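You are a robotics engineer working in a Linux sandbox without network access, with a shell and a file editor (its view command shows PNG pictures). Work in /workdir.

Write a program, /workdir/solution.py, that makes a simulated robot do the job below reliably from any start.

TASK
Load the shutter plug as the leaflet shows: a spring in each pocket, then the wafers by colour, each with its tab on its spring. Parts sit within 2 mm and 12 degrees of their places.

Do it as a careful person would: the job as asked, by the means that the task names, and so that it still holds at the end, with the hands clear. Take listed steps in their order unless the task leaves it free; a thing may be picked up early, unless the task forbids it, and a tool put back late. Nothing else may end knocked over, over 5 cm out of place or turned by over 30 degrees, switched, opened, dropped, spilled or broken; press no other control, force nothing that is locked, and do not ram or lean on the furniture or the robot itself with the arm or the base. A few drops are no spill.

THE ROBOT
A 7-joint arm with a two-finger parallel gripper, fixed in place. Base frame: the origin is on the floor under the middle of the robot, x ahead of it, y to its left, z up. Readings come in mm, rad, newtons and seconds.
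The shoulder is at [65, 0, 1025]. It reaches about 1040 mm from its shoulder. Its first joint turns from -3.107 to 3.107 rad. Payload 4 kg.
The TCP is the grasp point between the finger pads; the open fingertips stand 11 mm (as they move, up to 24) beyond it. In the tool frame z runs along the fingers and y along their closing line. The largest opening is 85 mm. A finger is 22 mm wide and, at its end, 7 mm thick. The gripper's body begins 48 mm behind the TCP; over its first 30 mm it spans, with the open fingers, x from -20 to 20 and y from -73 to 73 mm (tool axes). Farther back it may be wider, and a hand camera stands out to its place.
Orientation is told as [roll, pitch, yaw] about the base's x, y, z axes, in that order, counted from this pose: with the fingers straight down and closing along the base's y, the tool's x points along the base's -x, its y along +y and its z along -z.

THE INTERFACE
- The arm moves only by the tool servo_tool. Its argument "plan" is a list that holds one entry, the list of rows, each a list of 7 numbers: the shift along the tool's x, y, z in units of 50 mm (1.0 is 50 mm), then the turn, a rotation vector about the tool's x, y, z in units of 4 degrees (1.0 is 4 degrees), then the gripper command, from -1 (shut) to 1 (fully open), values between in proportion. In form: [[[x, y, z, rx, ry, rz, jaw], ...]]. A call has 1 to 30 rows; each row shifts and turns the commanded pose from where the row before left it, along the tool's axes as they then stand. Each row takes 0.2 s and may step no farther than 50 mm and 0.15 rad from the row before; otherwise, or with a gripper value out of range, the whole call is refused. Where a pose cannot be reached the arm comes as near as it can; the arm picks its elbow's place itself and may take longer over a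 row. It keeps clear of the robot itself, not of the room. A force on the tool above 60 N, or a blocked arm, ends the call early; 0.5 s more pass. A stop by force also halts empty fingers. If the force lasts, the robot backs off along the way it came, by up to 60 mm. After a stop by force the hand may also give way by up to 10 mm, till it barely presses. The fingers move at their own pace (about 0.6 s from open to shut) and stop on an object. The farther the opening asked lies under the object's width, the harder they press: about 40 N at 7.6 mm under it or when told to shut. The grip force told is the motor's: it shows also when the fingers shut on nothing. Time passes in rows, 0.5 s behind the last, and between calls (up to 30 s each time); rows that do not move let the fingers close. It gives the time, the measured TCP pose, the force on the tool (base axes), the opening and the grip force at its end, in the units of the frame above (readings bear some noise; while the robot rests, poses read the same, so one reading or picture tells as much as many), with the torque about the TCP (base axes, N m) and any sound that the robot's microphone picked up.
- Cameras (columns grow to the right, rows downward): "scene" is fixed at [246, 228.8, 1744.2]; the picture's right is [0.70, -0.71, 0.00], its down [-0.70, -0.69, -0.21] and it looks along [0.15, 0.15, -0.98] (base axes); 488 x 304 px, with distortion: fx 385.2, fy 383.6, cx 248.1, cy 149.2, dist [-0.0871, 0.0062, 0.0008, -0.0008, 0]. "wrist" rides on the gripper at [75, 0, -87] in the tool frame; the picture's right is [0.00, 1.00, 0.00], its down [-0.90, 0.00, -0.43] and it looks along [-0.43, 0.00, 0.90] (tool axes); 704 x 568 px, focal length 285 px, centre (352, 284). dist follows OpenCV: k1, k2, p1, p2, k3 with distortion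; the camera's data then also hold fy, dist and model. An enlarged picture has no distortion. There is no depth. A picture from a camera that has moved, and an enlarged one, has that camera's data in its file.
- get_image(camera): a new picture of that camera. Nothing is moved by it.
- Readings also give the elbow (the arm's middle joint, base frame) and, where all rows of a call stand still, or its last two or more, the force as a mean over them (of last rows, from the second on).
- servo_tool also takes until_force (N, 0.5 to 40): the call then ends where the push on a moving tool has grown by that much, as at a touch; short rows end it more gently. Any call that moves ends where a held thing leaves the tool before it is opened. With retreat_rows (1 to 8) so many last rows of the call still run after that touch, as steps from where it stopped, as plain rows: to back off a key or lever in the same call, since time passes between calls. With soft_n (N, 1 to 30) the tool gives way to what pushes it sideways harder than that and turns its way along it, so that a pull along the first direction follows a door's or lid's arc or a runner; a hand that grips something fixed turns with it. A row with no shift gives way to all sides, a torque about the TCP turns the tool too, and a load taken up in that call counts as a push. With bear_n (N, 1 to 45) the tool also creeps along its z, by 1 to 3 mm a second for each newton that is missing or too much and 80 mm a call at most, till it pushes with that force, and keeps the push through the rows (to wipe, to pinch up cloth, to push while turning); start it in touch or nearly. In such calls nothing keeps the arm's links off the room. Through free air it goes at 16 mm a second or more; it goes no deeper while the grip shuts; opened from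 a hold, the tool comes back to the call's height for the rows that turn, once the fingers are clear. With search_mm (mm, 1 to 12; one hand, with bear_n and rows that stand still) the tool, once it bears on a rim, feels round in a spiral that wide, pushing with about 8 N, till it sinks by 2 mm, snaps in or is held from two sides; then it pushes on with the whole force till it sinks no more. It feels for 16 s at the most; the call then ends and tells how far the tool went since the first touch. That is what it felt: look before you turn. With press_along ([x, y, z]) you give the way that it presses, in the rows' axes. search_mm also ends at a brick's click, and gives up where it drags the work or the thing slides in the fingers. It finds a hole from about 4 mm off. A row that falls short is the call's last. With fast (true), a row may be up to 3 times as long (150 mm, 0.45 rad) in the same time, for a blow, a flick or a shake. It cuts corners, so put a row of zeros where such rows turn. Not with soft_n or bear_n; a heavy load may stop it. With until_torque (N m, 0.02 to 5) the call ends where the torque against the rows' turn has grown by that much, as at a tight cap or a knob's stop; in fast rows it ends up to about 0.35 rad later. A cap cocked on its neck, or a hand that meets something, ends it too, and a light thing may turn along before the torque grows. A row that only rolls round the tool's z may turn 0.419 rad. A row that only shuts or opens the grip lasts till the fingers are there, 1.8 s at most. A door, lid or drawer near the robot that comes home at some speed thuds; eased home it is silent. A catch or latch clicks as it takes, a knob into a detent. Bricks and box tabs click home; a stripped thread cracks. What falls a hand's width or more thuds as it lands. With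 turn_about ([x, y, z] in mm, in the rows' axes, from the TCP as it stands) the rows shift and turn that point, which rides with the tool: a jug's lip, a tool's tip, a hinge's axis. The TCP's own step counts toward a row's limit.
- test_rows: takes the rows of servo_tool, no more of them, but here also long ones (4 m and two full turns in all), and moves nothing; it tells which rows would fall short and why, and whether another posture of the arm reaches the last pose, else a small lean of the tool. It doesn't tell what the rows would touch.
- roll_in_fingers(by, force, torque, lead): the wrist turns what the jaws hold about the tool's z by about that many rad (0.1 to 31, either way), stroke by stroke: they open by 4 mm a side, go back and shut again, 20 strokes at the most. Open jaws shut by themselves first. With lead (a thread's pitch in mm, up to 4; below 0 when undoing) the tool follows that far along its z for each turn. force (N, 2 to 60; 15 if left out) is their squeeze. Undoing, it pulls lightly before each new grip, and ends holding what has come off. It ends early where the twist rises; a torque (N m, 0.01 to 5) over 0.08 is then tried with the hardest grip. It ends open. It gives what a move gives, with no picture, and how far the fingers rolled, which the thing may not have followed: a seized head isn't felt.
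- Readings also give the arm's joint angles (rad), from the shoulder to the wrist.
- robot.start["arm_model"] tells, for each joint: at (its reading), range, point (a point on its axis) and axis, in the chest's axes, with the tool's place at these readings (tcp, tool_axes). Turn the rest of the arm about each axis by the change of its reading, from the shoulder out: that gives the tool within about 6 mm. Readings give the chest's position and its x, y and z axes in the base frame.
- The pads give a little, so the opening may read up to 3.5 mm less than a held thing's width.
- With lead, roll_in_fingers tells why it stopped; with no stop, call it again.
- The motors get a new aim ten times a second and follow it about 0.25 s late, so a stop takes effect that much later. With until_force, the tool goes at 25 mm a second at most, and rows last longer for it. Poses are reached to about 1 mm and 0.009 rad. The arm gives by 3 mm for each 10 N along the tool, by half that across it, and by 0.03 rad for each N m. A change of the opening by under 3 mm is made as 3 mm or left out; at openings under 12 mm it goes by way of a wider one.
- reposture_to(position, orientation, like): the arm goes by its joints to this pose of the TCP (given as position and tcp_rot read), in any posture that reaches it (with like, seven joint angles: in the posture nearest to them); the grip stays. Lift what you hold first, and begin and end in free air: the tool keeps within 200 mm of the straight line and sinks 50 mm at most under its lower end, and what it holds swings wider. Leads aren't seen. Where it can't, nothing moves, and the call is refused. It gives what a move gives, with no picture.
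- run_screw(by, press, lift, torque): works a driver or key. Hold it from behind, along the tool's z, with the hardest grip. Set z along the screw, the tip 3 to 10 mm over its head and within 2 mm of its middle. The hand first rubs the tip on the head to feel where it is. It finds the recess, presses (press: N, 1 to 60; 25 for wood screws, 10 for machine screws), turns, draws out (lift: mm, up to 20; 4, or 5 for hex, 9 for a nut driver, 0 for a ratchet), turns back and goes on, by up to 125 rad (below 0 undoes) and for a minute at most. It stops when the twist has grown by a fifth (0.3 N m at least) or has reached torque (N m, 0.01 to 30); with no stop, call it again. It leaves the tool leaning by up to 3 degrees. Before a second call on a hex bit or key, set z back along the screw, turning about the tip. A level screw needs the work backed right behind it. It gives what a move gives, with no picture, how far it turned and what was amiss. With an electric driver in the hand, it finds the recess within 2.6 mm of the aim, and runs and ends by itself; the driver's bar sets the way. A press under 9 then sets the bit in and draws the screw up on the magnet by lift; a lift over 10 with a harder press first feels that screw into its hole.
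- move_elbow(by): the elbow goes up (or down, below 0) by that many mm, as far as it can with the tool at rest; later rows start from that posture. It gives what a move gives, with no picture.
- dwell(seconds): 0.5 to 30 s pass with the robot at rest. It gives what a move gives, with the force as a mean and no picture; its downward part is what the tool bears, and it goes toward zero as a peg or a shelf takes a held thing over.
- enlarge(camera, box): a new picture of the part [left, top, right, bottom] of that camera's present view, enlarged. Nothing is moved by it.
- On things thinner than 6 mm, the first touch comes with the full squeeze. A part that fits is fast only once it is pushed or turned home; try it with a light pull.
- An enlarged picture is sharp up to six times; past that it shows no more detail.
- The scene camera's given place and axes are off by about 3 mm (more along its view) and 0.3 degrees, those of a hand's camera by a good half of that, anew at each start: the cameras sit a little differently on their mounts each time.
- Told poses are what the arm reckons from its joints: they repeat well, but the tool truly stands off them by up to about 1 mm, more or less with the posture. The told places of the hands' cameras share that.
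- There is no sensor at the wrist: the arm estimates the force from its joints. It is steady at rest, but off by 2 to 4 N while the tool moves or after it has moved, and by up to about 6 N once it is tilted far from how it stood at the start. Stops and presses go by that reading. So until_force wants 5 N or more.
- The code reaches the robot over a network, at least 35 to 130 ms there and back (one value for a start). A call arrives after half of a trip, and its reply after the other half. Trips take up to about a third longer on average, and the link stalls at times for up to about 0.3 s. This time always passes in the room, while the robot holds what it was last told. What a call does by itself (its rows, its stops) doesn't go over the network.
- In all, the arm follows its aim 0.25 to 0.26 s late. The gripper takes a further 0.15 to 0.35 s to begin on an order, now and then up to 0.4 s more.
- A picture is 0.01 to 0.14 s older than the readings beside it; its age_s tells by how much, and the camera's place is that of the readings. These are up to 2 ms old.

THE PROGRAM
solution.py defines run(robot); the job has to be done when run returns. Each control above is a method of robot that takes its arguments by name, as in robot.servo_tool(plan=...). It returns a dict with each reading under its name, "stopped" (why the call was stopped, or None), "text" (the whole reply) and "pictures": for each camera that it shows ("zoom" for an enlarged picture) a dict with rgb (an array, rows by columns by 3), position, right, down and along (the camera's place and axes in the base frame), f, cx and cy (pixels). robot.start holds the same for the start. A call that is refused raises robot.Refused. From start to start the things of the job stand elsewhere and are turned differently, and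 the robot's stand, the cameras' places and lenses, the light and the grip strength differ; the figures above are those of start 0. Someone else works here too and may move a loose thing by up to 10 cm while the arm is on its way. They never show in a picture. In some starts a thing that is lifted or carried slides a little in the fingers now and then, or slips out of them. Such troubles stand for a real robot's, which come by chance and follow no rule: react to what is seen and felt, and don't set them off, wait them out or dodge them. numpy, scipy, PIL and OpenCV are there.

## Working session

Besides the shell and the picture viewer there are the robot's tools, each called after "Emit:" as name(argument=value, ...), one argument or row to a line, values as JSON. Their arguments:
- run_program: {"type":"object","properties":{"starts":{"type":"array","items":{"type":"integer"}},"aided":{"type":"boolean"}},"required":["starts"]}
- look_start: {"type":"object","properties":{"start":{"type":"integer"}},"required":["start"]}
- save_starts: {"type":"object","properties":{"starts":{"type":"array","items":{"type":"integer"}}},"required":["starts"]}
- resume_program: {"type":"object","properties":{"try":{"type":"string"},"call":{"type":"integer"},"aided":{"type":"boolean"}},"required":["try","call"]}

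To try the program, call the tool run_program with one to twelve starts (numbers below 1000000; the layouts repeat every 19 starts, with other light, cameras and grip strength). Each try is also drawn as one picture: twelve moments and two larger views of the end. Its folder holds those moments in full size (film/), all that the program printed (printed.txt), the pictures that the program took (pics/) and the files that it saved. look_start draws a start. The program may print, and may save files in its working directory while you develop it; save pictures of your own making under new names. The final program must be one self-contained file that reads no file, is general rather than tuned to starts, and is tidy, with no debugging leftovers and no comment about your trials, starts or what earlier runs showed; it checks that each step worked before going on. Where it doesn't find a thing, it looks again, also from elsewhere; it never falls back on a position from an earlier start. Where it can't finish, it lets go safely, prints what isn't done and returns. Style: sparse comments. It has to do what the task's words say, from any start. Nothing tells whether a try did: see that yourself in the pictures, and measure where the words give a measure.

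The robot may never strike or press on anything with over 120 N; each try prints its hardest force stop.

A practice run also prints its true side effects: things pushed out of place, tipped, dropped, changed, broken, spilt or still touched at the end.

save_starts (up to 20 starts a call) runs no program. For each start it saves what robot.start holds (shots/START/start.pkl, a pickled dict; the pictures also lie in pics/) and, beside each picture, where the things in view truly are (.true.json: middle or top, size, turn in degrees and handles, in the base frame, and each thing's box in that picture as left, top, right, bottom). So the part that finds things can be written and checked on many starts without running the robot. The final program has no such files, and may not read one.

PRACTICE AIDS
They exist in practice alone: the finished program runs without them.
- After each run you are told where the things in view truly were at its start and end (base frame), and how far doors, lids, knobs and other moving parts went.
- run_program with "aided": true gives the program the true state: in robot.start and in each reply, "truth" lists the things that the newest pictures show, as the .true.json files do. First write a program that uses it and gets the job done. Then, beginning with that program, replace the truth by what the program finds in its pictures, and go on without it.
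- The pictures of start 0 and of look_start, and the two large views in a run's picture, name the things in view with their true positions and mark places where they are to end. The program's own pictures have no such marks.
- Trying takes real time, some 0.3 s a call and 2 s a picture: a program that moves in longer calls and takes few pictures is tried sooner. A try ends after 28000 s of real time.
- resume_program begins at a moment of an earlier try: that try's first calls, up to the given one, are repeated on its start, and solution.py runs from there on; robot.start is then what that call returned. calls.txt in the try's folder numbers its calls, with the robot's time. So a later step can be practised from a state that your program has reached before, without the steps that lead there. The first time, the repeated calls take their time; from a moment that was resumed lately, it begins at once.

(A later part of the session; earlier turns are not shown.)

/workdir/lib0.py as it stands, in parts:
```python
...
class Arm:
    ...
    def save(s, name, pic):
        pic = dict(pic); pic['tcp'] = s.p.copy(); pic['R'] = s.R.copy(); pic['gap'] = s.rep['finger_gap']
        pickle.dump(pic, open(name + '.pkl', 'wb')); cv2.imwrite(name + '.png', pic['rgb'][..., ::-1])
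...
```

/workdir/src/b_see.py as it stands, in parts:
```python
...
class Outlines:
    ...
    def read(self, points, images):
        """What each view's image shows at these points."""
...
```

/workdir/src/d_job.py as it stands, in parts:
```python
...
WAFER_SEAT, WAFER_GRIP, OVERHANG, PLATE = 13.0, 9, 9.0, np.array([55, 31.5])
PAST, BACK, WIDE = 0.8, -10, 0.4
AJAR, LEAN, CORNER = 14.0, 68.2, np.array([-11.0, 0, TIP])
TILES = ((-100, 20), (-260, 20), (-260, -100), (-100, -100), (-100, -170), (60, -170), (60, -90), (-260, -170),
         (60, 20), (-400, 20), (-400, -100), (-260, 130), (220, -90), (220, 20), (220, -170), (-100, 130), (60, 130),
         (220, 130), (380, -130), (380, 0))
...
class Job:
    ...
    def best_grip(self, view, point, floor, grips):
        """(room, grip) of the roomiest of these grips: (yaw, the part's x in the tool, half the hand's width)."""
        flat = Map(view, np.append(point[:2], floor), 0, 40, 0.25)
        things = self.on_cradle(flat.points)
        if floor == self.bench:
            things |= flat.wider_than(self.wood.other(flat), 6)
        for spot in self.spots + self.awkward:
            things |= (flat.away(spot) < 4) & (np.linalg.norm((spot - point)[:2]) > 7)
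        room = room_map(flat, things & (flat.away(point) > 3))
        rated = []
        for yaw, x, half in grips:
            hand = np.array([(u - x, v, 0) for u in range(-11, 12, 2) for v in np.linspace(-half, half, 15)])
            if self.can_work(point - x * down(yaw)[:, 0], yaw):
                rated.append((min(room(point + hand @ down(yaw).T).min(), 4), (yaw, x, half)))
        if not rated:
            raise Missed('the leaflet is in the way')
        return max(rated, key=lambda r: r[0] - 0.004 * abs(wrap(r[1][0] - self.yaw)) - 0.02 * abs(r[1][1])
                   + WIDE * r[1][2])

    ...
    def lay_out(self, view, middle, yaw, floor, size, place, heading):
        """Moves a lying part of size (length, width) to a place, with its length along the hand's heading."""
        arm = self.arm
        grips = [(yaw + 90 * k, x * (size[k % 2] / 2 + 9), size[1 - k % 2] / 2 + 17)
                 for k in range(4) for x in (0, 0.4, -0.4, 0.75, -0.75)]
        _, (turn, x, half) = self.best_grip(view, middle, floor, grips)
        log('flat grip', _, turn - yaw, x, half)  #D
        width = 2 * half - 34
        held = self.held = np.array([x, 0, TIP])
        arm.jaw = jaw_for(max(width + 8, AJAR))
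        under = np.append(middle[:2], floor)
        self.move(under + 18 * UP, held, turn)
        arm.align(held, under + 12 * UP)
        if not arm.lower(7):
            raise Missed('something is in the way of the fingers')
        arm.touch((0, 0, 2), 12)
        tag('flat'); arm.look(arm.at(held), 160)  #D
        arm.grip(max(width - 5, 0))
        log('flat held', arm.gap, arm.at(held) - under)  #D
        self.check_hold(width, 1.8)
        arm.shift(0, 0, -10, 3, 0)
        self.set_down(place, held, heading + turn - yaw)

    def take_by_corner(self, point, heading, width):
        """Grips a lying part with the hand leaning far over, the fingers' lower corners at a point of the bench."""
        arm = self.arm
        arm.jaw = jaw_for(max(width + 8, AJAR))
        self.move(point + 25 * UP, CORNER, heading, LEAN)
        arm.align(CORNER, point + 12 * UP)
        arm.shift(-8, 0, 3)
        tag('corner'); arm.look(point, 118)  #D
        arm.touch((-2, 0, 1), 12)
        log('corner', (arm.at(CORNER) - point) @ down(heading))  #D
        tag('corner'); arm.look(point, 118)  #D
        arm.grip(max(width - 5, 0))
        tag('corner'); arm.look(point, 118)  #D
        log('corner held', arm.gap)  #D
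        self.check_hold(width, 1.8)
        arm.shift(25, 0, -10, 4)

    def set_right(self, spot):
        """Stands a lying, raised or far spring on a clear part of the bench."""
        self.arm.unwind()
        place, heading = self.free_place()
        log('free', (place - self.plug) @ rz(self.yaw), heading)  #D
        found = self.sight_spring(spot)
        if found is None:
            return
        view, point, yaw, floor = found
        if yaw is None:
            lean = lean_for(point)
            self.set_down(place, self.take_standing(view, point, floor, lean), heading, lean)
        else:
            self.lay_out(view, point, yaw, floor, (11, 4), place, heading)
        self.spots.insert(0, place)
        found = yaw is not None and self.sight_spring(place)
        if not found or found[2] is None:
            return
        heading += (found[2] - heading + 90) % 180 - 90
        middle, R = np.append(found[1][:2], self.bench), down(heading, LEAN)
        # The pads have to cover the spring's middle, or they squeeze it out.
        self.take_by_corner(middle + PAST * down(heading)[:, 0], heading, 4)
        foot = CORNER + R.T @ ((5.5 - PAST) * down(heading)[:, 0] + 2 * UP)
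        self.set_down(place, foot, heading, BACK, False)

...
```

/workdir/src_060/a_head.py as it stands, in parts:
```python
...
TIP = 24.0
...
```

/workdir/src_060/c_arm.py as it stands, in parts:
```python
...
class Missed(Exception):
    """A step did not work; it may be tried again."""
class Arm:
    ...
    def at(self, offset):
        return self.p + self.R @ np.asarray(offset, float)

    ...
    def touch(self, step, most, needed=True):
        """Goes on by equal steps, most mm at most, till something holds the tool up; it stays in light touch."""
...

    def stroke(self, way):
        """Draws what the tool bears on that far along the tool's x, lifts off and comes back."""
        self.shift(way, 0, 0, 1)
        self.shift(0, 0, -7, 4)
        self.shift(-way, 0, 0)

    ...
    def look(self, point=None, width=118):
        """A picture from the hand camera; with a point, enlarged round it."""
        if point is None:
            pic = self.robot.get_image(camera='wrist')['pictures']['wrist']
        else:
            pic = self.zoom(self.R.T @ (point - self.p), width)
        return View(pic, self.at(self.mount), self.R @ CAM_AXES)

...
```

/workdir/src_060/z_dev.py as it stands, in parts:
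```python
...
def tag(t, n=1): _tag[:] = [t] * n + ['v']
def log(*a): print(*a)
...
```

Emit:
run_program(
  starts=[100,101,102,103,104,105,106,107,112,113,114,115],
)

```text
start 100: the program ran to its end; ended at 1334 s after 785 calls; force stops 0; side effects: none; picture: runs/067_start100/film.png
truly, at the start (base frame, mm): copper wafer middle [696.0, 278.0, 763.0], turned -23.0 degrees; steel wafer middle [645.0, 300.0, 763.0], turned -23.0 degrees; copper wafer middle [671.0, 289.0, 763.0], turned -23.0 degrees; brass wafer middle [568.0, 333.0, 763.0], turned -23.0 degrees; wafer holder middle [632.0, 305.0, 749.0], turned -23.0 degrees; shutter plug middle [566.0, 460.0, 776.0], turned -45.0 degrees
truly, at the end (base frame, mm): copper wafer middle [696.0, 278.0, 763.0], turned -23.0 degrees; brass wafer middle [593.0, 322.0, 763.0], turned -23.0 degrees; steel wafer middle [645.0, 300.0, 763.0], turned -23.0 degrees; steel wafer middle [619.0, 311.0, 763.0], turned -23.0 degrees; copper wafer middle [671.0, 289.0, 763.0], turned -23.0 degrees; brass wafer middle [568.0, 333.0, 763.0], turned -23.0 degrees; shutter plug middle [566.0, 460.0, 776.0], turned -45.0 degrees; wafer holder middle [632.0, 305.0, 749.0], turned -23.0 degrees; spring holder middle [424.0, 559.0, 750.0], turned -45.0 degrees

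start 101: the program ran to its end; ended at 1363 s after 812 calls; force stops 0; side effects: none; picture: runs/067_start101/film.png
truly, at the start (base frame, mm): wafer spring middle [404.0, 448.0, 746.0], turned 2.0 degrees; copper wafer middle [577.0, 134.0, 763.0], turned -61.0 degrees; steel wafer middle [550.0, 183.0, 763.0], turned -61.0 degrees; copper wafer middle [564.0, 159.0, 763.0], turned -61.0 degrees; brass wafer middle [509.0, 256.0, 763.0], turned -61.0 degrees; wafer holder middle [542.0, 194.0, 749.0], turned -61.0 degrees; shutter plug middle [601.0, 354.0, 776.0], turned -45.0 degrees; spring holder middle [460.0, 453.0, 750.0], turned -45.0 degrees
truly, at the end (base frame, mm): copper wafer middle [577.0, 134.0, 763.0], turned -61.0 degrees; brass wafer middle [522.0, 232.0, 763.0], turned -61.0 degrees; wafer spring middle [411.0, 294.0, 742.0], turned -14.0 degrees; steel wafer middle [550.0, 183.0, 763.0], turned -61.0 degrees; wafer spring middle [503.0, 340.0, 742.0], turned -135.0 degrees; steel wafer middle [536.0, 207.0, 763.0], turned -61.0 degrees; copper wafer middle [564.0, 159.0, 763.0], turned -61.0 degrees; wafer spring middle [542.0, 313.0, 742.0], turned 27.0 degrees; brass wafer middle [509.0, 256.0, 763.0], turned -61.0 degrees; wafer holder middle [542.0, 194.0, 749.0], turned -61.0 degrees; shutter plug middle [601.0, 354.0, 776.0], turned -45.0 degrees; spring holder middle [458.0, 450.0, 750.0], turned -48.0 degrees

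start 102: the program ran to its end; ended at 1416 s after 853 calls; force stops 0; side effects: none; picture: runs/067_start102/film.png
truly, at the start (base frame, mm): copper wafer middle [476.0, 252.0, 763.0], turned -48.0 degrees; brass wafer middle [401.0, 335.0, 763.0], turned -48.0 degrees; steel wafer middle [438.0, 293.0, 763.0], turned -48.0 degrees; steel wafer middle [420.0, 314.0, 763.0], turned -48.0 degrees; copper wafer middle [457.0, 272.0, 763.0], turned -48.0 degrees; brass wafer middle [382.0, 356.0, 763.0], turned -48.0 degrees; spring holder middle [354.0, 559.0, 750.0], turned -45.0 degrees; wafer holder middle [428.0, 303.0, 749.0], turned -48.0 degrees
truly, at the end (base frame, mm): wafer spring middle [547.0, 275.0, 742.0], turned -134.0 degrees; copper wafer middle [476.0, 252.0, 763.0], turned -48.0 degrees; wafer spring middle [511.0, 324.0, 742.0], turned -135.0 degrees; brass wafer middle [401.0, 335.0, 763.0], turned -48.0 degrees; wafer spring middle [309.0, 484.0, 742.0], turned 45.0 degrees; steel wafer middle [438.0, 293.0, 763.0], turned -48.0 degrees; steel wafer middle [420.0, 314.0, 763.0], turned -48.0 degrees; wafer spring middle [455.0, 381.0, 742.0], turned -135.0 degrees; copper wafer middle [457.0, 272.0, 763.0], turned -48.0 degrees; brass wafer middle [382.0, 356.0, 763.0], turned -48.0 degrees; spring holder middle [354.0, 559.0, 750.0], turned -45.0 degrees; wafer holder middle [428.0, 303.0, 749.0], turned -48.0 degrees; shutter plug middle [495.0, 460.0, 776.0], turned -45.0 degrees

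start 103: the program ran to its end; ended at 1410 s after 833 calls; force stops 0; side effects: none; picture: runs/067_start103/film.png
truly, at the start (base frame, mm): copper wafer middle [621.0, 317.0, 763.0], turned -13.0 degrees; brass wafer middle [512.0, 342.0, 763.0], turned -13.0 degrees; steel wafer middle [567.0, 329.0, 763.0], turned -13.0 degrees; steel wafer middle [539.0, 336.0, 763.0], turned -13.0 degrees; copper wafer middle [594.0, 323.0, 763.0], turned -13.0 degrees
truly, at the end (base frame, mm): wafer spring middle [529.0, 444.0, 742.0], turned -137.0 degrees; copper wafer middle [621.0, 317.0, 763.0], turned -13.0 degrees; brass wafer middle [512.0, 342.0, 763.0], turned -13.0 degrees; steel wafer middle [567.0, 329.0, 763.0], turned -13.0 degrees; wafer spring middle [352.0, 547.0, 742.0], turned 41.0 degrees; steel wafer middle [539.0, 336.0, 763.0], turned -13.0 degrees; copper wafer middle [594.0, 323.0, 763.0], turned -13.0 degrees; wafer spring middle [367.0, 640.0, 742.0], turned 116.0 degrees; brass wafer middle [485.0, 348.0, 763.0], turned -13.0 degrees; spring holder middle [386.0, 407.0, 750.0], turned -34.0 degrees; shutter plug middle [530.0, 495.0, 776.0], turned -45.0 degrees; wafer holder middle [553.0, 331.0, 749.0], turned -13.0 degrees; leaflet middle [622.0, 702.0, 873.0], turned -55.0 degrees

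start 104: the program ran to its end; ended at 1464 s after 875 calls; force stops 0; side effects: none; picture: runs/067_start104/film.png
truly, at the start (base frame, mm): copper wafer middle [546.0, 269.0, 763.0], turned -39.0 degrees; brass wafer middle [458.0, 339.0, 763.0], turned -39.0 degrees; steel wafer middle [502.0, 304.0, 763.0], turned -39.0 degrees; steel wafer middle [480.0, 321.0, 763.0], turned -39.0 degrees; copper wafer middle [524.0, 286.0, 763.0], turned -39.0 degrees; brass wafer middle [437.0, 356.0, 763.0], turned -39.0 degrees; wafer holder middle [490.0, 312.0, 749.0], turned -39.0 degrees; shutter plug middle [495.0, 460.0, 776.0], turned -45.0 degrees; spring holder middle [354.0, 559.0, 750.0], turned -45.0 degrees
truly, at the end (base frame, mm): copper wafer middle [547.0, 270.0, 763.0], turned -38.0 degrees; wafer spring middle [477.0, 216.0, 742.0], turned -136.0 degrees; brass wafer middle [459.0, 340.0, 763.0], turned -38.0 degrees; steel wafer middle [503.0, 305.0, 763.0], turned -38.0 degrees; wafer spring middle [369.0, 494.0, 742.0], turned 137.0 degrees; steel wafer middle [481.0, 323.0, 763.0], turned -38.0 degrees; copper wafer middle [525.0, 288.0, 763.0], turned -38.0 degrees; wafer spring middle [379.0, 414.0, 742.0], turned 46.0 degrees; brass wafer middle [437.0, 357.0, 763.0], turned -38.0 degrees; spring holder middle [354.0, 559.0, 750.0], turned -45.0 degrees; shutter plug middle [495.0, 460.0, 776.0], turned -45.0 degrees; wafer holder middle [491.0, 313.0, 749.0], turned -38.0 degrees

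start 105: the program ran to its end; ended at 1327 s after 756 calls; force stops 0; side effects: none; picture: runs/067_start105/film.png
truly, at the start (base frame, mm): wafer spring middle [315.0, 404.0, 746.0], turned 174.0 degrees; wafer spring middle [363.0, 354.0, 746.0], turned 34.0 degrees; wafer holder middle [644.0, 245.0, 749.0], turned -42.0 degrees
truly, at the end (base frame, mm): copper wafer middle [697.0, 199.0, 763.0], turned -42.0 degrees; brass wafer middle [614.0, 275.0, 763.0], turned -42.0 degrees; steel wafer middle [655.0, 237.0, 763.0], turned -42.0 degrees; steel wafer middle [635.0, 256.0, 763.0], turned -42.0 degrees; copper wafer middle [676.0, 218.0, 763.0], turned -42.0 degrees; wafer spring middle [400.0, 282.0, 742.0], turned 45.0 degrees; brass wafer middle [593.0, 293.0, 763.0], turned -42.0 degrees; shutter plug middle [495.0, 389.0, 776.0], turned -45.0 degrees; spring holder middle [354.0, 488.0, 750.0], turned -45.0 degrees; leaflet middle [597.0, 523.0, 873.0], turned -48.0 degrees; wafer holder middle [644.0, 245.0, 749.0], turned -42.0 degrees

start 106: the program ran to its end; ended at 1384 s after 809 calls; force stops 0; side effects: none; picture: runs/067_start106/film.png
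truly, at the start (base frame, mm): copper wafer middle [522.0, 134.0, 763.0], turned -18.0 degrees; wafer spring middle [269.0, 457.0, 746.0], turned -172.0 degrees; steel wafer middle [468.0, 151.0, 763.0], turned -18.0 degrees; wafer spring middle [345.0, 406.0, 746.0], turned -172.0 degrees; copper wafer middle [495.0, 143.0, 763.0], turned -18.0 degrees; brass wafer middle [388.0, 177.0, 763.0], turned -18.0 degrees; wafer holder middle [455.0, 154.0, 749.0], turned -18.0 degrees; shutter plug middle [424.0, 389.0, 776.0], turned -45.0 degrees
truly, at the end (base frame, mm): copper wafer middle [522.0, 134.0, 763.0], turned -18.0 degrees; brass wafer middle [415.0, 168.0, 763.0], turned -18.0 degrees; steel wafer middle [468.0, 151.0, 763.0], turned -18.0 degrees; steel wafer middle [442.0, 160.0, 763.0], turned -18.0 degrees; copper wafer middle [495.0, 143.0, 763.0], turned -18.0 degrees; wafer spring middle [319.0, 397.0, 742.0], turned -134.0 degrees; brass wafer middle [388.0, 177.0, 763.0], turned -18.0 degrees; spring holder middle [283.0, 488.0, 750.0], turned -45.0 degrees; shutter plug middle [424.0, 389.0, 776.0], turned -45.0 degrees; wafer holder middle [455.0, 154.0, 749.0], turned -18.0 degrees

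start 107: the program ran to its end; ended at 1365 s after 820 calls; force stops 0; side effects: none; picture: runs/067_start107/film.png
truly, at the start (base frame, mm): spring holder middle [389.0, 453.0, 750.0], turned -45.0 degrees; shutter plug middle [530.0, 354.0, 776.0], turned -45.0 degrees
truly, at the end (base frame, mm): brass wafer middle [570.0, 180.0, 763.0], turned -28.0 degrees; steel wafer middle [620.0, 154.0, 763.0], turned -28.0 degrees; steel wafer middle [595.0, 167.0, 763.0], turned -28.0 degrees; wafer spring middle [458.0, 292.0, 742.0], turned -136.0 degrees; brass wafer middle [546.0, 193.0, 763.0], turned -28.0 degrees; spring holder middle [389.0, 453.0, 750.0], turned -45.0 degrees; shutter plug middle [530.0, 354.0, 776.0], turned -45.0 degrees

start 112: the program ran to its end; ended at 1411 s after 845 calls; force stops 0; side effects: none; picture: runs/067_start112/film.png
truly, at the start (base frame, mm): shutter plug middle [530.0, 424.0, 776.0], turned -45.0 degrees
truly, at the end (base frame, mm): copper wafer middle [736.0, 263.0, 763.0], turned -26.0 degrees; brass wafer middle [635.0, 313.0, 763.0], turned -26.0 degrees; steel wafer middle [685.0, 288.0, 763.0], turned -26.0 degrees; steel wafer middle [660.0, 300.0, 763.0], turned -26.0 degrees; copper wafer middle [711.0, 276.0, 763.0], turned -26.0 degrees; wafer spring middle [466.0, 439.0, 742.0], turned -130.0 degrees; brass wafer middle [610.0, 325.0, 763.0], turned -26.0 degrees; shutter plug middle [530.0, 424.0, 776.0], turned -45.0 degrees; wafer holder middle [672.0, 293.0, 749.0], turned -26.0 degrees; spring holder middle [389.0, 523.0, 750.0], turned -45.0 degrees

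start 113: the program ran to its end; ended at 1352 s after 820 calls; force stops 0; side effects: none; picture: runs/067_start113/film.png
truly, at the start (base frame, mm): copper wafer middle [569.0, 274.0, 763.0], turned -28.0 degrees; brass wafer middle [470.0, 327.0, 763.0], turned -28.0 degrees; steel wafer middle [519.0, 301.0, 763.0], turned -28.0 degrees; steel wafer middle [495.0, 314.0, 763.0], turned -28.0 degrees; copper wafer middle [544.0, 287.0, 763.0], turned -28.0 degrees; brass wafer middle [445.0, 340.0, 763.0], turned -28.0 degrees; spring holder middle [318.0, 594.0, 750.0], turned -45.0 degrees; shutter plug middle [460.0, 495.0, 776.0], turned -45.0 degrees
truly, at the end (base frame, mm): copper wafer middle [569.0, 274.0, 763.0], turned -28.0 degrees; brass wafer middle [470.0, 327.0, 763.0], turned -28.0 degrees; steel wafer middle [519.0, 301.0, 763.0], turned -28.0 degrees; wafer spring middle [389.0, 406.0, 742.0], turned 45.0 degrees; steel wafer middle [495.0, 314.0, 763.0], turned -28.0 degrees; copper wafer middle [544.0, 287.0, 763.0], turned -28.0 degrees; brass wafer middle [445.0, 340.0, 763.0], turned -28.0 degrees; spring holder middle [318.0, 594.0, 750.0], turned -45.0 degrees; shutter plug middle [460.0, 495.0, 776.0], turned -45.0 degrees; wafer holder middle [506.0, 306.0, 749.0], turned -28.0 degrees

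start 114: the program ran to its end; ended at 1336 s after 765 calls; force stops 0; side effects: none; picture: runs/067_start114/film.png
truly, at the start (base frame, mm): copper wafer middle [648.0, 185.0, 763.0], turned -56.0 degrees; brass wafer middle [585.0, 278.0, 763.0], turned -56.0 degrees; steel wafer middle [617.0, 232.0, 763.0], turned -56.0 degrees; steel wafer middle [601.0, 255.0, 763.0], turned -56.0 degrees; copper wafer middle [632.0, 209.0, 763.0], turned -56.0 degrees; brass wafer middle [570.0, 302.0, 763.0], turned -56.0 degrees; spring holder middle [318.0, 523.0, 750.0], turned -45.0 degrees; shutter plug middle [460.0, 424.0, 776.0], turned -45.0 degrees
truly, at the end (base frame, mm): copper wafer middle [648.0, 185.0, 763.0], turned -56.0 degrees; brass wafer middle [585.0, 278.0, 763.0], turned -56.0 degrees; wafer spring middle [292.0, 305.0, 742.0], turned 57.0 degrees; steel wafer middle [617.0, 232.0, 763.0], turned -56.0 degrees; steel wafer middle [601.0, 255.0, 763.0], turned -56.0 degrees; wafer spring middle [454.0, 307.0, 742.0], turned -138.0 degrees; copper wafer middle [632.0, 209.0, 763.0], turned -56.0 degrees; brass wafer middle [570.0, 302.0, 763.0], turned -56.0 degrees; shutter plug middle [460.0, 424.0, 776.0], turned -45.0 degrees; spring holder middle [318.0, 523.0, 750.0], turned -45.0 degrees; wafer holder middle [608.0, 243.0, 749.0], turned -56.0 degrees

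start 115: the program ran to its end; ended at 1361 s after 813 calls; force stops 0; side effects: lp spring3 on the floor; picture: runs/067_start115/film.png
truly, at the start (base frame, mm): brass wafer middle [490.0, 280.0, 763.0], turned -65.0 degrees; steel wafer middle [514.0, 229.0, 763.0], turned -65.0 degrees; steel wafer middle [502.0, 254.0, 763.0], turned -65.0 degrees; copper wafer middle [526.0, 204.0, 763.0], turned -65.0 degrees; brass wafer middle [478.0, 305.0, 763.0], turned -65.0 degrees; shutter plug middle [460.0, 424.0, 776.0], turned -45.0 degrees; spring holder middle [318.0, 523.0, 750.0], turned -45.0 degrees; wafer holder middle [507.0, 241.0, 749.0], turned -65.0 degrees
truly, at the end (base frame, mm): copper wafer middle [538.0, 178.0, 763.0], turned -65.0 degrees; brass wafer middle [490.0, 280.0, 763.0], turned -65.0 degrees; steel wafer middle [514.0, 229.0, 763.0], turned -65.0 degrees; steel wafer middle [502.0, 254.0, 763.0], turned -65.0 degrees; copper wafer middle [526.0, 204.0, 763.0], turned -65.0 degrees; brass wafer middle [478.0, 305.0, 763.0], turned -65.0 degrees; shutter plug middle [460.0, 424.0, 776.0], turned -45.0 degrees; spring holder middle [318.0, 523.0, 750.0], turned -45.0 degrees; wafer holder middle [507.0, 241.0, 749.0], turned -65.0 degrees
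```

```bash
cd /workdir; cat runs/067_start*/log.txt | grep "^RESULT" | sort | uniq -c; cat runs/067_start*/log.txt | grep "flat held" | awk '{print int($3+0.5)}' | sort -n | uniq -c;  cat runs/067_start*/log.txt | grep "corner held" | awk '{print int($3+0.5)}' | sort -n | uniq -c; grep "MISSED\|STOP" runs/067_start*/log.txt | cut -c1-150; grep -n "BEGIN\|RESULT\|MISSED\|held\|set down" runs/067_start115/log.txt
```

```text
      1 RESULT 1.2 -8 lying
     33 RESULT 1.2 -8 standing
      1 RESULT 1.5 -8 lying
     30 RESULT 1.5 -8 standing
     21 RESULT 1.8 -6 lying
     11 RESULT 1.8 -6 standing
      5 0
    117 4
      1 11
      2 0
    107 4
runs/067_start100/log.txt:MISSED the fingers do not hold the part [384.6 438.1 770.7] 0.0 [1.04, 0.864, 0.187, 1.482, -0.192, 0.815, 1.571]
runs/067_start101/log.txt:MISSED the fingers do not hold the part [400.9 369.6 770.5] 0.0 [1.038, 0.812, 0.349, 1.655, -0.377, 0.745, 1.847]
runs/067_start101/log.txt:   STOP 737.0 stopped in row 10: the held thing left the tool; the commanded pose is now the measured one [540.9, 305.6, 101
runs/067_start101/log.txt:MISSED stopped in row 10: the held thing left the tool; the commanded pose is now the measured one [ 540.9  305.6 1019.5] 0.
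runs/067_start101/log.txt:   STOP 737.0 stopped in row 10: the held thing left the tool; the commanded pose is now the measured one [540.9, 305.6, 101
runs/067_start101/log.txt:MISSED the fingers do not hold the part [531.8 312.6 767.7] 0.0 [1.012, 1.035, 0.836, 1.414, -0.817, 1.054, -2.374]
runs/067_start101/log.txt:   STOP 807.6 stopped in row 3: the held thing left the tool; the commanded pose is now the measured one [531.4, 312.8, 792.
runs/067_start101/log.txt:MISSED stopped in row 3: the held thing left the tool; the commanded pose is now the measured one [531.4 312.8 792.5] 0.0 [1
runs/067_start101/log.txt:   STOP 807.6 stopped in row 3: the held thing left the tool; the commanded pose is now the measured one [531.4, 312.8, 792.
runs/067_start101/log.txt:   STOP 919.8 stopped in row 4: the held thing left the tool; the commanded pose is now the measured one [412.4, 289.5, 838.
runs/067_start101/log.txt:MISSED stopped in row 4: the held thing left the tool; the commanded pose is now the measured one [412.4 289.5 838.7] 0.0 [0
runs/067_start101/log.txt:   STOP 919.8 stopped in row 4: the held thing left the tool; the commanded pose is now the measured one [412.4, 289.5, 838.
runs/067_start101/log.txt:   STOP 998.0 stopped in row 4: the held thing left the tool; the commanded pose is now the measured one [353.9, 349.1, 766.
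runs/067_start101/log.txt:MISSED stopped in row 4: the held thing left the tool; the commanded pose is now the measured one [353.9 349.1 766.8] 0.0 [0
runs/067_start101/log.txt:   STOP 998.0 stopped in row 4: the held thing left the tool; the commanded pose is now the measured one [353.9, 349.1, 766.
runs/067_start101/log.txt:MISSED the fingers do not hold the part [489.6 351.1 761.9] 0.0 [1.613, 1.524, 0.988, 1.196, 0.068, 1.148, -1.99]
runs/067_start101/log.txt:   STOP 1114.0 stopped in row 3: the held thing left the tool; the commanded pose is now the measured one [490.4, 351.3, 785
runs/067_start101/log.txt:MISSED stopped in row 3: the held thing left the tool; the commanded pose is now the measured one [490.4 351.3 785.2] 0.0 [1
runs/067_start101/log.txt:   STOP 1114.0 stopped in row 3: the held thing left the tool; the commanded pose is now the measured one [490.4, 351.3, 785
runs/067_start103/log.txt:   STOP 108.4 stopped in row 7: the held thing left the tool; the commanded pose is now the measured one [422.4, 469.8, 841.
runs/067_start103/log.txt:MISSED stopped in row 7: the held thing left the tool; the commanded pose is now the measured one [422.4 469.8 841.2] 0.0 [0
runs/067_start103/log.txt:   STOP 108.4 stopped in row 7: the held thing left the tool; the commanded pose is now the measured one [422.4, 469.8, 841.
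runs/067_start103/log.txt:MISSED the fingers do not hold the part [287.9 490.7 764. ] 0.0 [0.997, 0.885, -0.239, 1.491, 0.258, 0.798, 1.023]
runs/067_start103/log.txt:   STOP 856.2 stopped in row 6: the held thing left the tool; the commanded pose is now the measured one [524.1, 240.4, 780.
runs/067_start103/log.txt:MISSED stopped in row 6: the held thing left the tool; the commanded pose is now the measured one [524.1 240.4 780. ] 0.0 [-
runs/067_start103/log.txt:   STOP 856.2 stopped in row 6: the held thing left the tool; the commanded pose is now the measured one [524.1, 240.4, 780.
runs/067_start103/log.txt:   STOP 939.8 stopped in row 4: the held thing left the tool; the commanded pose is now the measured one [318.5, 485.0, 840.
runs/067_start103/log.txt:MISSED stopped in row 4: the held thing left the tool; the commanded pose is now the measured one [318.5 485.  840.2] 0.0 [0
runs/067_start103/log.txt:   STOP 939.8 stopped in row 4: the held thing left the tool; the commanded pose is now the measured one [318.5, 485.0, 840.
runs/067_start103/log.txt:   STOP 983.4 stopped in row 4: the held thing left the tool; the commanded pose is now the measured one [417.8, 611.9, 870.
runs/067_start103/log.txt:MISSED stopped in row 4: the held thing left the tool; the commanded pose is now the measured one [417.8 611.9 870.5] 0.0 [1
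runs/067_start103/log.txt:   STOP 983.4 stopped in row 4: the held thing left the tool; the commanded pose is now the measured one [417.8, 611.9, 870.
runs/067_start103/log.txt:   STOP 1116.2 stopped in row 3: the held thing left the tool; the commanded pose is now the measured one [372.1, 476.6, 799
runs/067_start103/log.txt:MISSED stopped in row 3: the held thing left the tool; the commanded pose is now the measured one [372.1 476.6 799.8] 0.0 [0
runs/067_start103/log.txt:   STOP 1116.2 stopped in row 3: the held thing left the tool; the commanded pose is now the measured one [372.1, 476.6, 799
runs/067_start104/log.txt:   STOP 92.8 stopped in row 4: the held thing left the tool; the commanded pose is now the measured one [372.5, 403.6, 771.6
runs/067_start104/log.txt:MISSED stopped in row 4: the held thing left the tool; the commanded pose is now the measured one [372.5 403.6 771.6] 0.0 [0
runs/067_start104/log.txt:   STOP 92.8 stopped in row 4: the held thing left the tool; the commanded pose is now the measured one [372.5, 403.6, 771.6
runs/067_start104/log.txt:   STOP 443.6 stopped in row 4: the held thing left the tool; the commanded pose is now the measured one [452.3, 240.9, 840.
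runs/067_start104/log.txt:MISSED stopped in row 4: the held thing left the tool; the commanded pose is now the measured one [452.3 240.9 840.2] 0.0 [0
runs/067_start104/log.txt:   STOP 443.6 stopped in row 4: the held thing left the tool; the commanded pose is now the measured one [452.3, 240.9, 840.
runs/067_start104/log.txt:   STOP 857.2 stopped in row 7: the held thing left the tool; the commanded pose is now the measured one [491.0, 202.2, 781.
runs/067_start104/log.txt:MISSED stopped in row 7: the held thing left the tool; the commanded pose is now the measured one [491.  202.2 781.9] 0.0 [-
runs/067_start104/log.txt:   STOP 857.2 stopped in row 7: the held thing left the tool; the commanded pose is now the measured one [491.0, 202.2, 781.
runs/067_start104/log.txt:   STOP 897.4 stopped in row 13: the held thing left the tool; the commanded pose is now the measured one [378.0, 458.3, 102
runs/067_start104/log.txt:MISSED stopped in row 13: the held thing left the tool; the commanded pose is now the measured one [ 378.   458.3 1025.9] 0.
runs/067_start104/log.txt:   STOP 897.4 stopped in row 13: the held thing left the tool; the commanded pose is now the measured one [378.0, 458.3, 102
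runs/067_start104/log.txt:   STOP 1454.2 stopped in row 8: the held thing left the tool; the commanded pose is now the measured one [276.3, 462.2, 788
runs/067_start104/log.txt:MISSED stopped in row 8: the held thing left the tool; the commanded pose is now the measured one [276.3 462.2 788.4] 0.0 [1
runs/067_start104/log.txt:   STOP 1454.2 stopped in row 8: the held thing left the tool; the commanded pose is now the measured one [276.3, 462.2, 788
runs/067_start106/log.txt:MISSED the fingers do not hold the part [362.6 332.8 759.1] 0.0 [-0.26, 1.541, -0.976, 1.475, 0.03, 1.047, 2.051]
runs/067_start106/log.txt:   STOP 380.6 stopped in row 7: the held thing left the tool; the commanded pose is now the measured one [322.8, 287.3, 840.
runs/067_start106/log.txt:MISSED stopped in row 7: the held thing left the tool; the commanded pose is now the measured one [322.8 287.3 840.7] 0.0 [0
runs/067_start106/log.txt:   STOP 380.6 stopped in row 7: the held thing left the tool; the commanded pose is now the measured one [322.8, 287.3, 840.
runs/067_start107/log.txt:   STOP 1090.4 stopped in row 8: the held thing left the tool; the commanded pose is now the measured one [359.7, 291.0, 788
runs/067_start107/log.txt:MISSED stopped in row 8: the held thing left the tool; the commanded pose is now the measured one [359.7 291.  788.7] 0.0 [0
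runs/067_start107/log.txt:   STOP 1090.4 stopped in row 8: the held thing left the tool; the commanded pose is now the measured one [359.7, 291.0, 788
runs/067_start112/log.txt:MISSED the fingers do not hold the part [474.2 358.7 762.5] 0.0 [0.424, 0.962, -0.531, 1.449, 0.565, 0.89, 1.595]
runs/067_start112/log.txt:   STOP 303.2 stopped in row 5: the held thing left the tool; the commanded pose is now the measured one [469.4, 355.2, 838.
runs/067_start112/log.txt:MISSED stopped in row 5: the held thing left the tool; the commanded pose is now the measured one [469.4 355.2 838.8] 0.0 [0
runs/067_start112/log.txt:   STOP 303.2 stopped in row 5: the held thing left the tool; the commanded pose is now the measured one [469.4, 355.2, 838.
runs/067_start114/log.txt:   STOP 1098.1 stopped in row 27: the held thing left the tool; the commanded pose is now the measured one [450.7, 301.3, 84
runs/067_start114/log.txt:MISSED stopped in row 27: the held thing left the tool; the commanded pose is now the measured one [450.7 301.3 840.7] 0.0 [
runs/067_start114/log.txt:   STOP 1098.1 stopped in row 27: the held thing left the tool; the commanded pose is now the measured one [450.7, 301.3, 84
runs/067_start114/log.txt:MISSED the fingers do not hold the part [329.8 363.2 764.1] 0.0 [0.442, 0.909, -0.785, 1.815, 0.88, 0.808, 0.876]
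runs/067_start115/log.txt:MISSED the fingers do not hold the part [284.5 349.5 767.8] 0.0 [0.805, 0.703, -0.281, 1.955, 0.368, 0.531, 1.012]
20:held [ 7.21 -0.   30.17] 4.1
25:BEGIN 1.5 -8
37:flat held 4.1 [-0.02 -0.3  -0.31]
44:set down [ 0.28  0.24 -0.31]
54:corner held 4.1
60:set down [-0.44  0.19  0.46]
63:RESULT 1.5 -8 standing
69:held [ 7.08  0.   30.09] 4.1
73:BEGIN 1.8 -6
85:flat held 4.1 [-0.22  0.69 -0.51]
91:set down [ 0.27  0.22 -0.31]
101:corner held 4.1
107:set down [ 0.54  0.11 -0.14]
110:RESULT 1.8 -6 lying
122:held [ 7.61 -0.   30.36] 4.1
128:BEGIN 1.2 -8
140:flat held 4.1 [ 0.17 -0.38 -0.31]
146:set down [ 0.37 -0.34 -0.21]
156:corner held 4.1
162:set down [-0.41  0.29  0.13]
165:RESULT 1.2 -8 standing
171:held [ 7.12 -0.   30.19] 4.1
176:BEGIN 1.5 -8
188:flat held 3.5 [ 0.4   0.49 -0.41]
194:set down [ 0.2   0.43 -0.31]
204:corner held 4.1
210:set down [ 0.01  1.07 -0.22]
213:RESULT 1.5 -8 standing
219:held [ 7.27  0.   30.57] 4.1
224:BEGIN 1.8 -6
236:flat held 4.1 [ 0.32  0.14 -0.31]
242:set down [ 0.72  0.38 -0.31]
252:corner held 4.1
258:set down [-0.22  0.4  -0.09]
261:RESULT 1.8 -6 lying
269:held [ 7.56  0.   30.57] 4.1
276:BEGIN 1.2 -8
288:flat held 4.1 [-0.42  0.61 -0.41]
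295:set down [-0.01  0.06 -0.41]
305:corner held 4.1
311:set down [-0.19  0.45  0.63]
314:RESULT 1.2 -8 standing
320:held [ 7.69  0.   30.41] 4.1
327:BEGIN 1.5 -8
339:flat held 4.1 [ 0.02  0.29 -0.41]
345:set down [ 0.07  0.41 -0.21]
355:corner held 4.1
362:set down [-0.01  0.84 -0.44]
365:RESULT 1.5 -8 standing
371:held [ 8.02 -0.   30.2 ] 4.1
378:BEGIN 1.8 -6
390:flat held 4.1 [-0.21  0.14 -0.41]
396:set down [-0.08  0.59 -0.41]
406:corner held 4.1
412:set down [ 0.24  0.03 -0.64]
415:RESULT 1.8 -6 standing
421:held [ 7.12 -0.   31.12] 4.1
428:BEGIN 1.2 -8
440:flat held 4.1 [ 0.12  0.44 -0.21]
446:set down [-0.24 -0.11 -0.41]
456:corner held 4.1
462:set down [-0.51  1.08 -0.11]
465:RESULT 1.2 -8 standing
471:held [ 7.4  -0.   29.89] 4.1
478:BEGIN 1.5 -8
487:flat held 0.0 [ 0.09 -0.29  3.29]
489:MISSED the fingers do not hold the part [284.5 349.5 767.8] 0.0 [0.805, 0.703, -0.281, 1.955, 0.368, 0.531, 1.012]
```

```bash
cd /workdir && grep -c "MISSED stopped.*left the tool" runs/066_start*/log.txt runs/067_start*/log.txt; for s in 101 103 112 114 115; do echo "== $s"; grep -B8 -A8 "flat held 0" runs/067_start$s/log.txt | grep -v "Trying\|^ *\[v"; done; for s in 101 106; do grep -B8 -A8 "corner held 0" runs/067_start$s/log.txt | grep -v "Trying"; done
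```

```text
runs/066_start100/log.txt:0
runs/066_start101/log.txt:1
runs/066_start102/log.txt:0
runs/066_start104/log.txt:2
runs/066_start105/log.txt:0
runs/066_start106/log.txt:0
runs/066_start107/log.txt:3
runs/066_start112/log.txt:0
runs/066_start113/log.txt:0
runs/066_start114/log.txt:0
runs/066_start115/log.txt:0
runs/066_start116/log.txt:4
runs/067_start100/log.txt:0
runs/067_start101/log.txt:5
runs/067_start102/log.txt:0
runs/067_start103/log.txt:5
runs/067_start104/log.txt:5
runs/067_start105/log.txt:0
runs/067_start106/log.txt:1
runs/067_start107/log.txt:1
runs/067_start112/log.txt:1
runs/067_start113/log.txt:0
runs/067_start114/log.txt:1
runs/067_start115/log.txt:0
== 101
free [ -80.  -181.5  -36. ] 135.00316964552562
ring [540.09 317.12 749.32] 0.0 coil [531.43 311.69 741.12] 45 0.102
flat grip 4 0 0.0 19.0
lower 7 -0.1 [531.4 312.3 768.2] [-0.8, -0.2, -0.9]
touch 1.7 [531.7 312.6 767.9] [0.7, -1.2, 2.2]
flat held 0.0 [0.47 0.81 4.58]
MISSED the fingers do not hold the part [531.8 312.6 767.7] 0.0 [1.012, 1.035, 0.836, 1.414, -0.817, 1.054, -2.374]
   STOP 807.6 stopped in row 3: the held thing left the tool; the commanded pose is now the measured one [531.4, 312.8, 792.5] 0.0
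MISSED stopped in row 3: the held thing left the tool; the commanded pose is now the measured one [531.4 312.8 792.5] 0.0 [1.016, 0.997, 0.85, 1.403, -0.791, 1.098, -2.388]
   STOP 807.6 stopped in row 3: the held thing left the tool; the commanded pose is now the measured one [531.4, 312.8, 792.5] 0.0
== 103
ring [290.49 488.67 750.85] -0.02 coil [287.67 490.23 742.65] 135 0.107
flat grip 4 180 0.0 19.0
lower 7 0.4 [287.6 490.9 769.5] [0.2, -0.2, 3.4]
touch 0.2 [287.4 490.7 767.7] [-0.5, -0.3, 2.8]
touch -0.0 [287.6 490.8 765.5] [-0.8, -0.5, 2.1]
touch 0.9 [287.7 491.  764.4] [-1.3, -0.6, 4.7]
touch 2.9 [287.7 491.  764.4] [-1.9, -1.7, 8.5]
flat held 0.0 [ 0.23  0.47 -0.65]
MISSED the fingers do not hold the part [287.9 490.7 764. ] 0.0 [0.997, 0.885, -0.239, 1.491, 0.258, 0.798, 1.023]
spot [-186.72 -113.96  -28.  ]
spot [-129.97 -257.59  -28.  ]
ring [317.28 545.85 750.85] 0.83 coil [320.43 545.85 742.65] 0 0.041
== 112
ring [477.41 356.87 749.11] 0.01 coil [474.65 359.59 740.91] 156 0.105
flat grip 4 180 0.0 19.0
lower 7 0.0 [474.7 359.5 767.7] [-1.3, 0.7, 2.3]
touch 0.3 [474.6 359.5 766. ] [-1.1, 0.4, 1.3]
touch 0.2 [474.7 359.5 763.9] [-0.4, 1.1, 0.4]
touch 1.1 [474.8 359.7 762.8] [-0.6, 0.8, 3.4]
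touch 3.1 [474.8 359.7 762.8] [-0.2, 0.7, 6.9]
flat held 0.0 [-0.49 -0.98 -0.41]
MISSED the fingers do not hold the part [474.2 358.7 762.5] 0.0 [0.424, 0.962, -0.531, 1.449, 0.565, 0.89, 1.595]
spot [-53.46 -36.95 -28.  ]
ring [468.97 437.05 749.11] -0.09 coil [466.26 438.62 740.91] 141 0.103
== 114
ring [329.75 364.41 750.79] -0.02 coil [330.08 362.89 742.59] 147 0.106
flat grip 4 180 0.0 19.0
lower 7 0.1 [329.8 362.9 770.1] [-0.8, 1.2, -1.0]
touch -0.1 [329.7 362.7 768. ] [-0.2, 0.5, -2.6]
touch -0.2 [330.1 362.9 765.9] [0.0, -1.0, -0.3]
touch 0.4 [330.2 363.2 764.5] [-1.3, -0.3, 1.6]
touch 2.3 [330.2 363.2 764.4] [-1.6, -1.0, 4.5]
flat held 0.0 [-0.25  0.35 -0.49]
MISSED the fingers do not hold the part [329.8 363.2 764.1] 0.0 [0.442, 0.909, -0.785, 1.815, 0.88, 0.808, 0.876]
spot [  8.21 -94.95 -28.  ]
spot [  27.72 -153.79  -28.  ]
spot [ -35.36 -201.29  -28.  ]
Done: six springs and six wafers are in.
== 115
free [-120.  -174.5  -36. ] 135.0355388074454
ring [287.13 347.93 750.71] -0.03 coil [284.48 349.79 742.51] 135 0.107
flat grip 4 180 0.0 19.0
lower 7 -0.5 [284.5 349.6 768.8] [-1.5, 1.0, 0.8]
touch 1.3 [284.4 349.4 768.1] [-1.1, 1.1, 2.4]
flat held 0.0 [ 0.09 -0.29  3.29]
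MISSED the fingers do not hold the part [284.5 349.5 767.8] 0.0 [0.805, 0.703, -0.281, 1.955, 0.368, 0.531, 1.012]
spot [-138.91 -115.87  -28.  ]
spot [ -57.54 -234.7   -28.  ]
spot [ -10.81 -135.79  -28.  ]
spot [ -73.14 -175.19  -28.  ]
set down [0.31 0.69 1.08]
      [v122_sight t=1091.3]
ring [504.51 338.38 749.32] -0.0 coil [501.44 339.83 741.12] 135 0.117
      [v123_corner t=1108.3]
touch 1.9 [489.6 351.5 761.6] [-4.2, -2.4, 6.4]
corner [ 0.01 -0.15 -3.32]
      [v124_corner t=1110.7]
      [v125_corner t=1113.0]
corner held 0.0
MISSED the fingers do not hold the part [489.6 351.1 761.9] 0.0 [1.613, 1.524, 0.988, 1.196, 0.068, 1.148, -1.99]
   STOP 1114.0 stopped in row 3: the held thing left the tool; the commanded pose is now the measured one [490.4, 351.3, 785.2] 0.0
MISSED stopped in row 3: the held thing left the tool; the commanded pose is now the measured one [490.4 351.3 785.2] 0.0 [1.618, 1.484, 0.998, 1.218, 0.084, 1.152, -1.962]
   STOP 1114.0 stopped in row 3: the held thing left the tool; the commanded pose is now the measured one [490.4, 351.3, 785.2] 0.0
      [v126_missed t=1115.6]
      [v127_tile t=1128.3]
ring [352.12 341.9  750.86] -0.04 coil [350.53 344.79 742.66] 135 0.101
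      [v015_corner t=147.2]
touch 0.3 [362.3 332.3 761.3] [0.7, -1.2, 2.0]
touch 0.4 [362.1 332.8 759.2] [0.0, -0.9, 3.9]
touch 2.7 [362.2 332.8 759.2] [0.5, -1.5, 6.9]
corner [ 0.41 -0.26  0.52]
      [v016_corner t=152.0]
      [v017_corner t=154.5]
corner held 0.0
MISSED the fingers do not hold the part [362.6 332.8 759.1] 0.0 [-0.26, 1.541, -0.976, 1.475, 0.03, 1.047, 2.051]
      [v018_missed t=156.2]
      [v019_tile t=165.2]
spot [-68.81 -42.64 -28.  ]
spot [-80.77 -68.52 -28.  ]
      [v020_sight t=167.0]
ring [355.32 342.06 750.86] 0.0 coil [358.48 348.24 742.66] 117 0.002
```

```bash
cd /workdir && python3 - <<'E'
from PIL import Image, ImageDraw
import re
fs=[]
for s in (101,103,112,114,115):
    L=open(f'runs/067_start{s}/log.txt').read().split('\n')
    for i,l in enumerate(L):
        if l.startswith('flat held 0'):
            fs.append(f'runs/067_start{s}/'+re.search(r'v\d+_\w+',L[i-1]).group(0)+'.png')
fs+=['runs/067_start101/v124_corner.png','runs/067_start106/v016_corner.png','runs/066_start115/v025_flat.png']
W=Image.new('RGB',(440*4,355*2))
for i,f in enumerate(fs):
    im=Image.open(f).resize((440,355)); ImageDraw.Draw(im).text((3,3),f,fill='red'); W.paste(im,(440*(i%4),355*(i//4)))
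W.save('/tmp/m.png')
E
```

```text
(no output)
```

View /tmp/m.png

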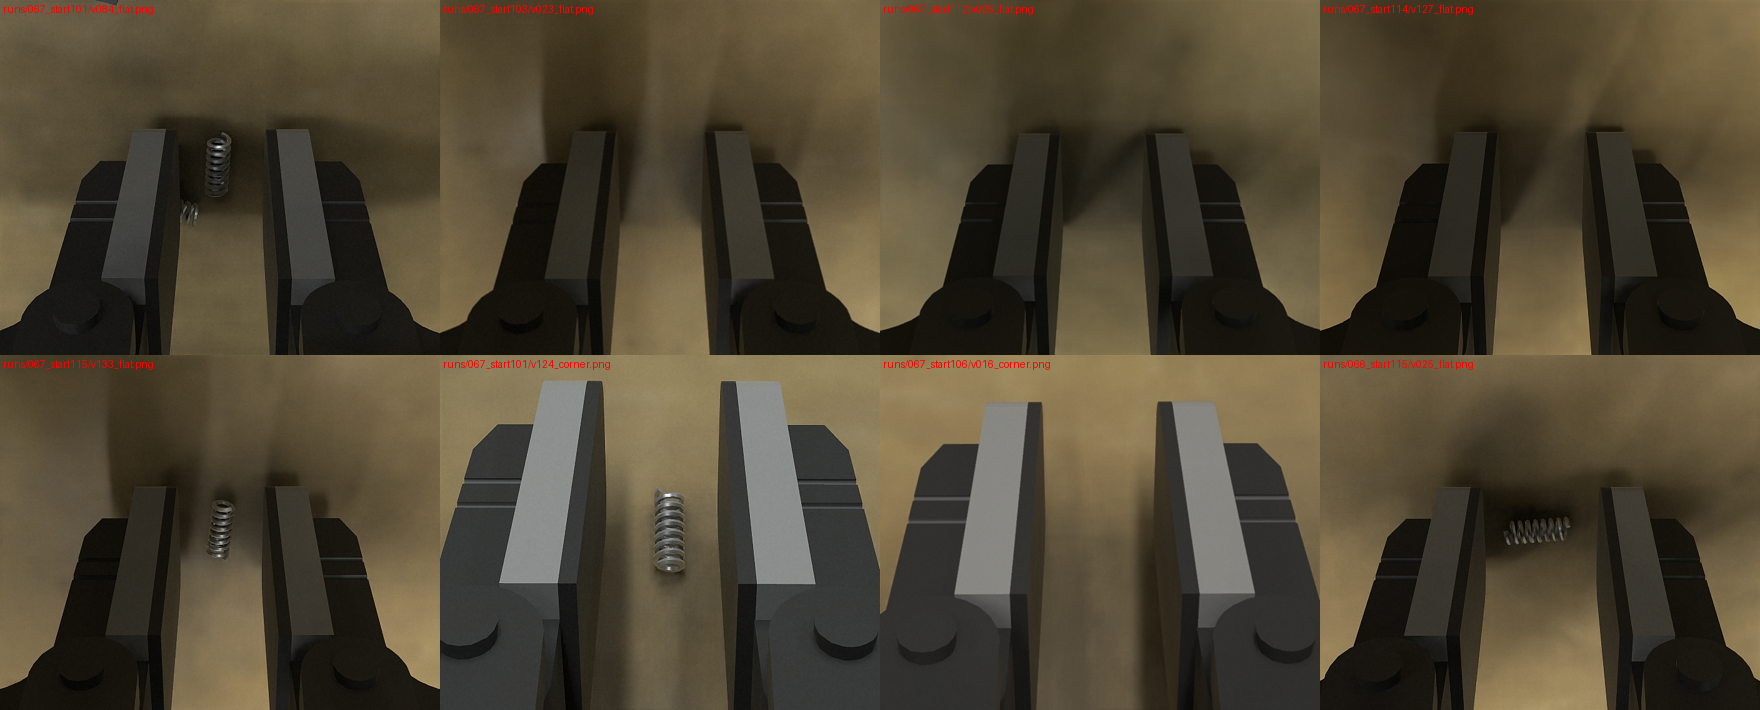

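```bash
cd /workdir && python3 - <<'E'
import glob,collections
for r in ('066','067'):
    c=collections.Counter(); n=collections.Counter()
    for f in sorted(glob.glob(f'runs/{r}_start*/log.txt')):
        last=None
        for l in open(f):
            for k in ('held [','flat held','corner held'):
                if l.startswith(k): last=k; n[k]+=1
            if l.startswith('MISSED stopped') and 'left the tool' in l: c[last]+=1
    print(r,c,n)
E
python3 - <<'E'
p='/workdir/src/d_job.py'; s=open(p).read()
s=s.replace("PAST, BACK, WIDE = 0.8, -10, 0.4\n","")
s=s.replace("""AJAR, LEAN, CORNER = 14.0, 68.2, np.array([-11.0, 0, TIP])
""","""AJAR, LEAN, CORNER = 14.0, 68.2, np.array([-11.0, 0, TIP])
PAST_MIDDLE, LEAN_BACK = 1.3, -9.0
""")
s=s.replace("+ WIDE * r[1][2])","- 0.4 * r[1][2])")
s=s.replace("middle + PAST * down","middle + PAST_MIDDLE * down").replace("(5.5 - PAST)","(5.5 - PAST_MIDDLE)").replace("heading, BACK, False","heading, LEAN_BACK, False")
s=s.replace("""        arm.touch((0, 0, 2), 12)
        tag('flat'); arm.look(arm.at(held), 160)  #D
""","""        arm.touch_floor((0, 0, 2), held, floor + (1.8 if floor == self.bench else 4))
        tag('flat'); arm.look(arm.at(held), 160)  #D
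""")
s=s.replace("""        arm.touch((-2, 0, 1), 12)
""","""        arm.touch_floor((-2, 0, 1), CORNER, self.bench + 1.8)
""")
open(p,'w').write(s)
p='/workdir/src/c_arm.py'; s=open(p).read()
s=s.replace("""    def stroke(self, way):
""","""    def touch_floor(self, step, offset, highest):
        \"\"\"Touches down, and makes sure that this point of the tool has come no higher than the floor may be.\"\"\"
        for _ in range(2):
            self.touch(step, 12)
            if self.at(offset)[2] < highest:
                return
        raise Missed('something is in the way of the fingers')

    def stroke(self, way):
""")
open(p,'w').write(s)
E
cd /workdir; python3 - <<'E'
import glob,re,numpy as np
z=[];c=[]
for f in glob.glob('runs/0[3-6]*_start*/log.txt'):
    for l in open(f):
        if l.startswith('flat held') and 'tilt' not in l and '[' in l: z.append(float(l.strip().rstrip(']').split()[-1].strip('[')))
        if l.startswith('corner ['): c.append(-float(l.strip().rstrip(']').split()[-1].strip('[')))
print(np.sort(z)[::-1][:25], len(z)); print(np.sort(c)[::-1][:25], len(c))
E
grep -n "take_by_corner\|PAST\|BACK" src/d_job.py
```

```text
066 Counter({'held [': 7, 'corner held': 2, 'flat held': 1}) Counter({'held [': 124, 'flat held': 101, 'corner held': 95})
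067 Counter({'flat held': 10, 'corner held': 5, 'held [': 4}) Counter({'held [': 123, 'flat held': 123, 'corner held': 109})
[4.58 3.41 3.29 2.   1.97 1.97 1.97 1.93 1.87 1.87 1.87 1.87 1.83 1.83
 1.83 1.81 1.81 1.81 1.77 1.77 1.77 1.77 1.77 1.74 1.66] 400
[20.   16.82  3.32  1.76  1.72  1.52  0.93  0.9   0.9   0.68  0.59  0.57
  0.54  0.53  0.51  0.48  0.48  0.47  0.45  0.45  0.45  0.45  0.43  0.42
  0.41] 311
8:PAST_MIDDLE, LEAN_BACK = 1.3, -9.0
289:    def take_by_corner(self, point, heading, width):
327:        self.take_by_corner(middle + PAST_MIDDLE * down(heading)[:, 0], heading, 4)
328:        foot = CORNER + R.T @ ((5.5 - PAST_MIDDLE) * down(heading)[:, 0] + 2 * UP)
329:        self.set_down(place, foot, heading, LEAN_BACK, False)
```

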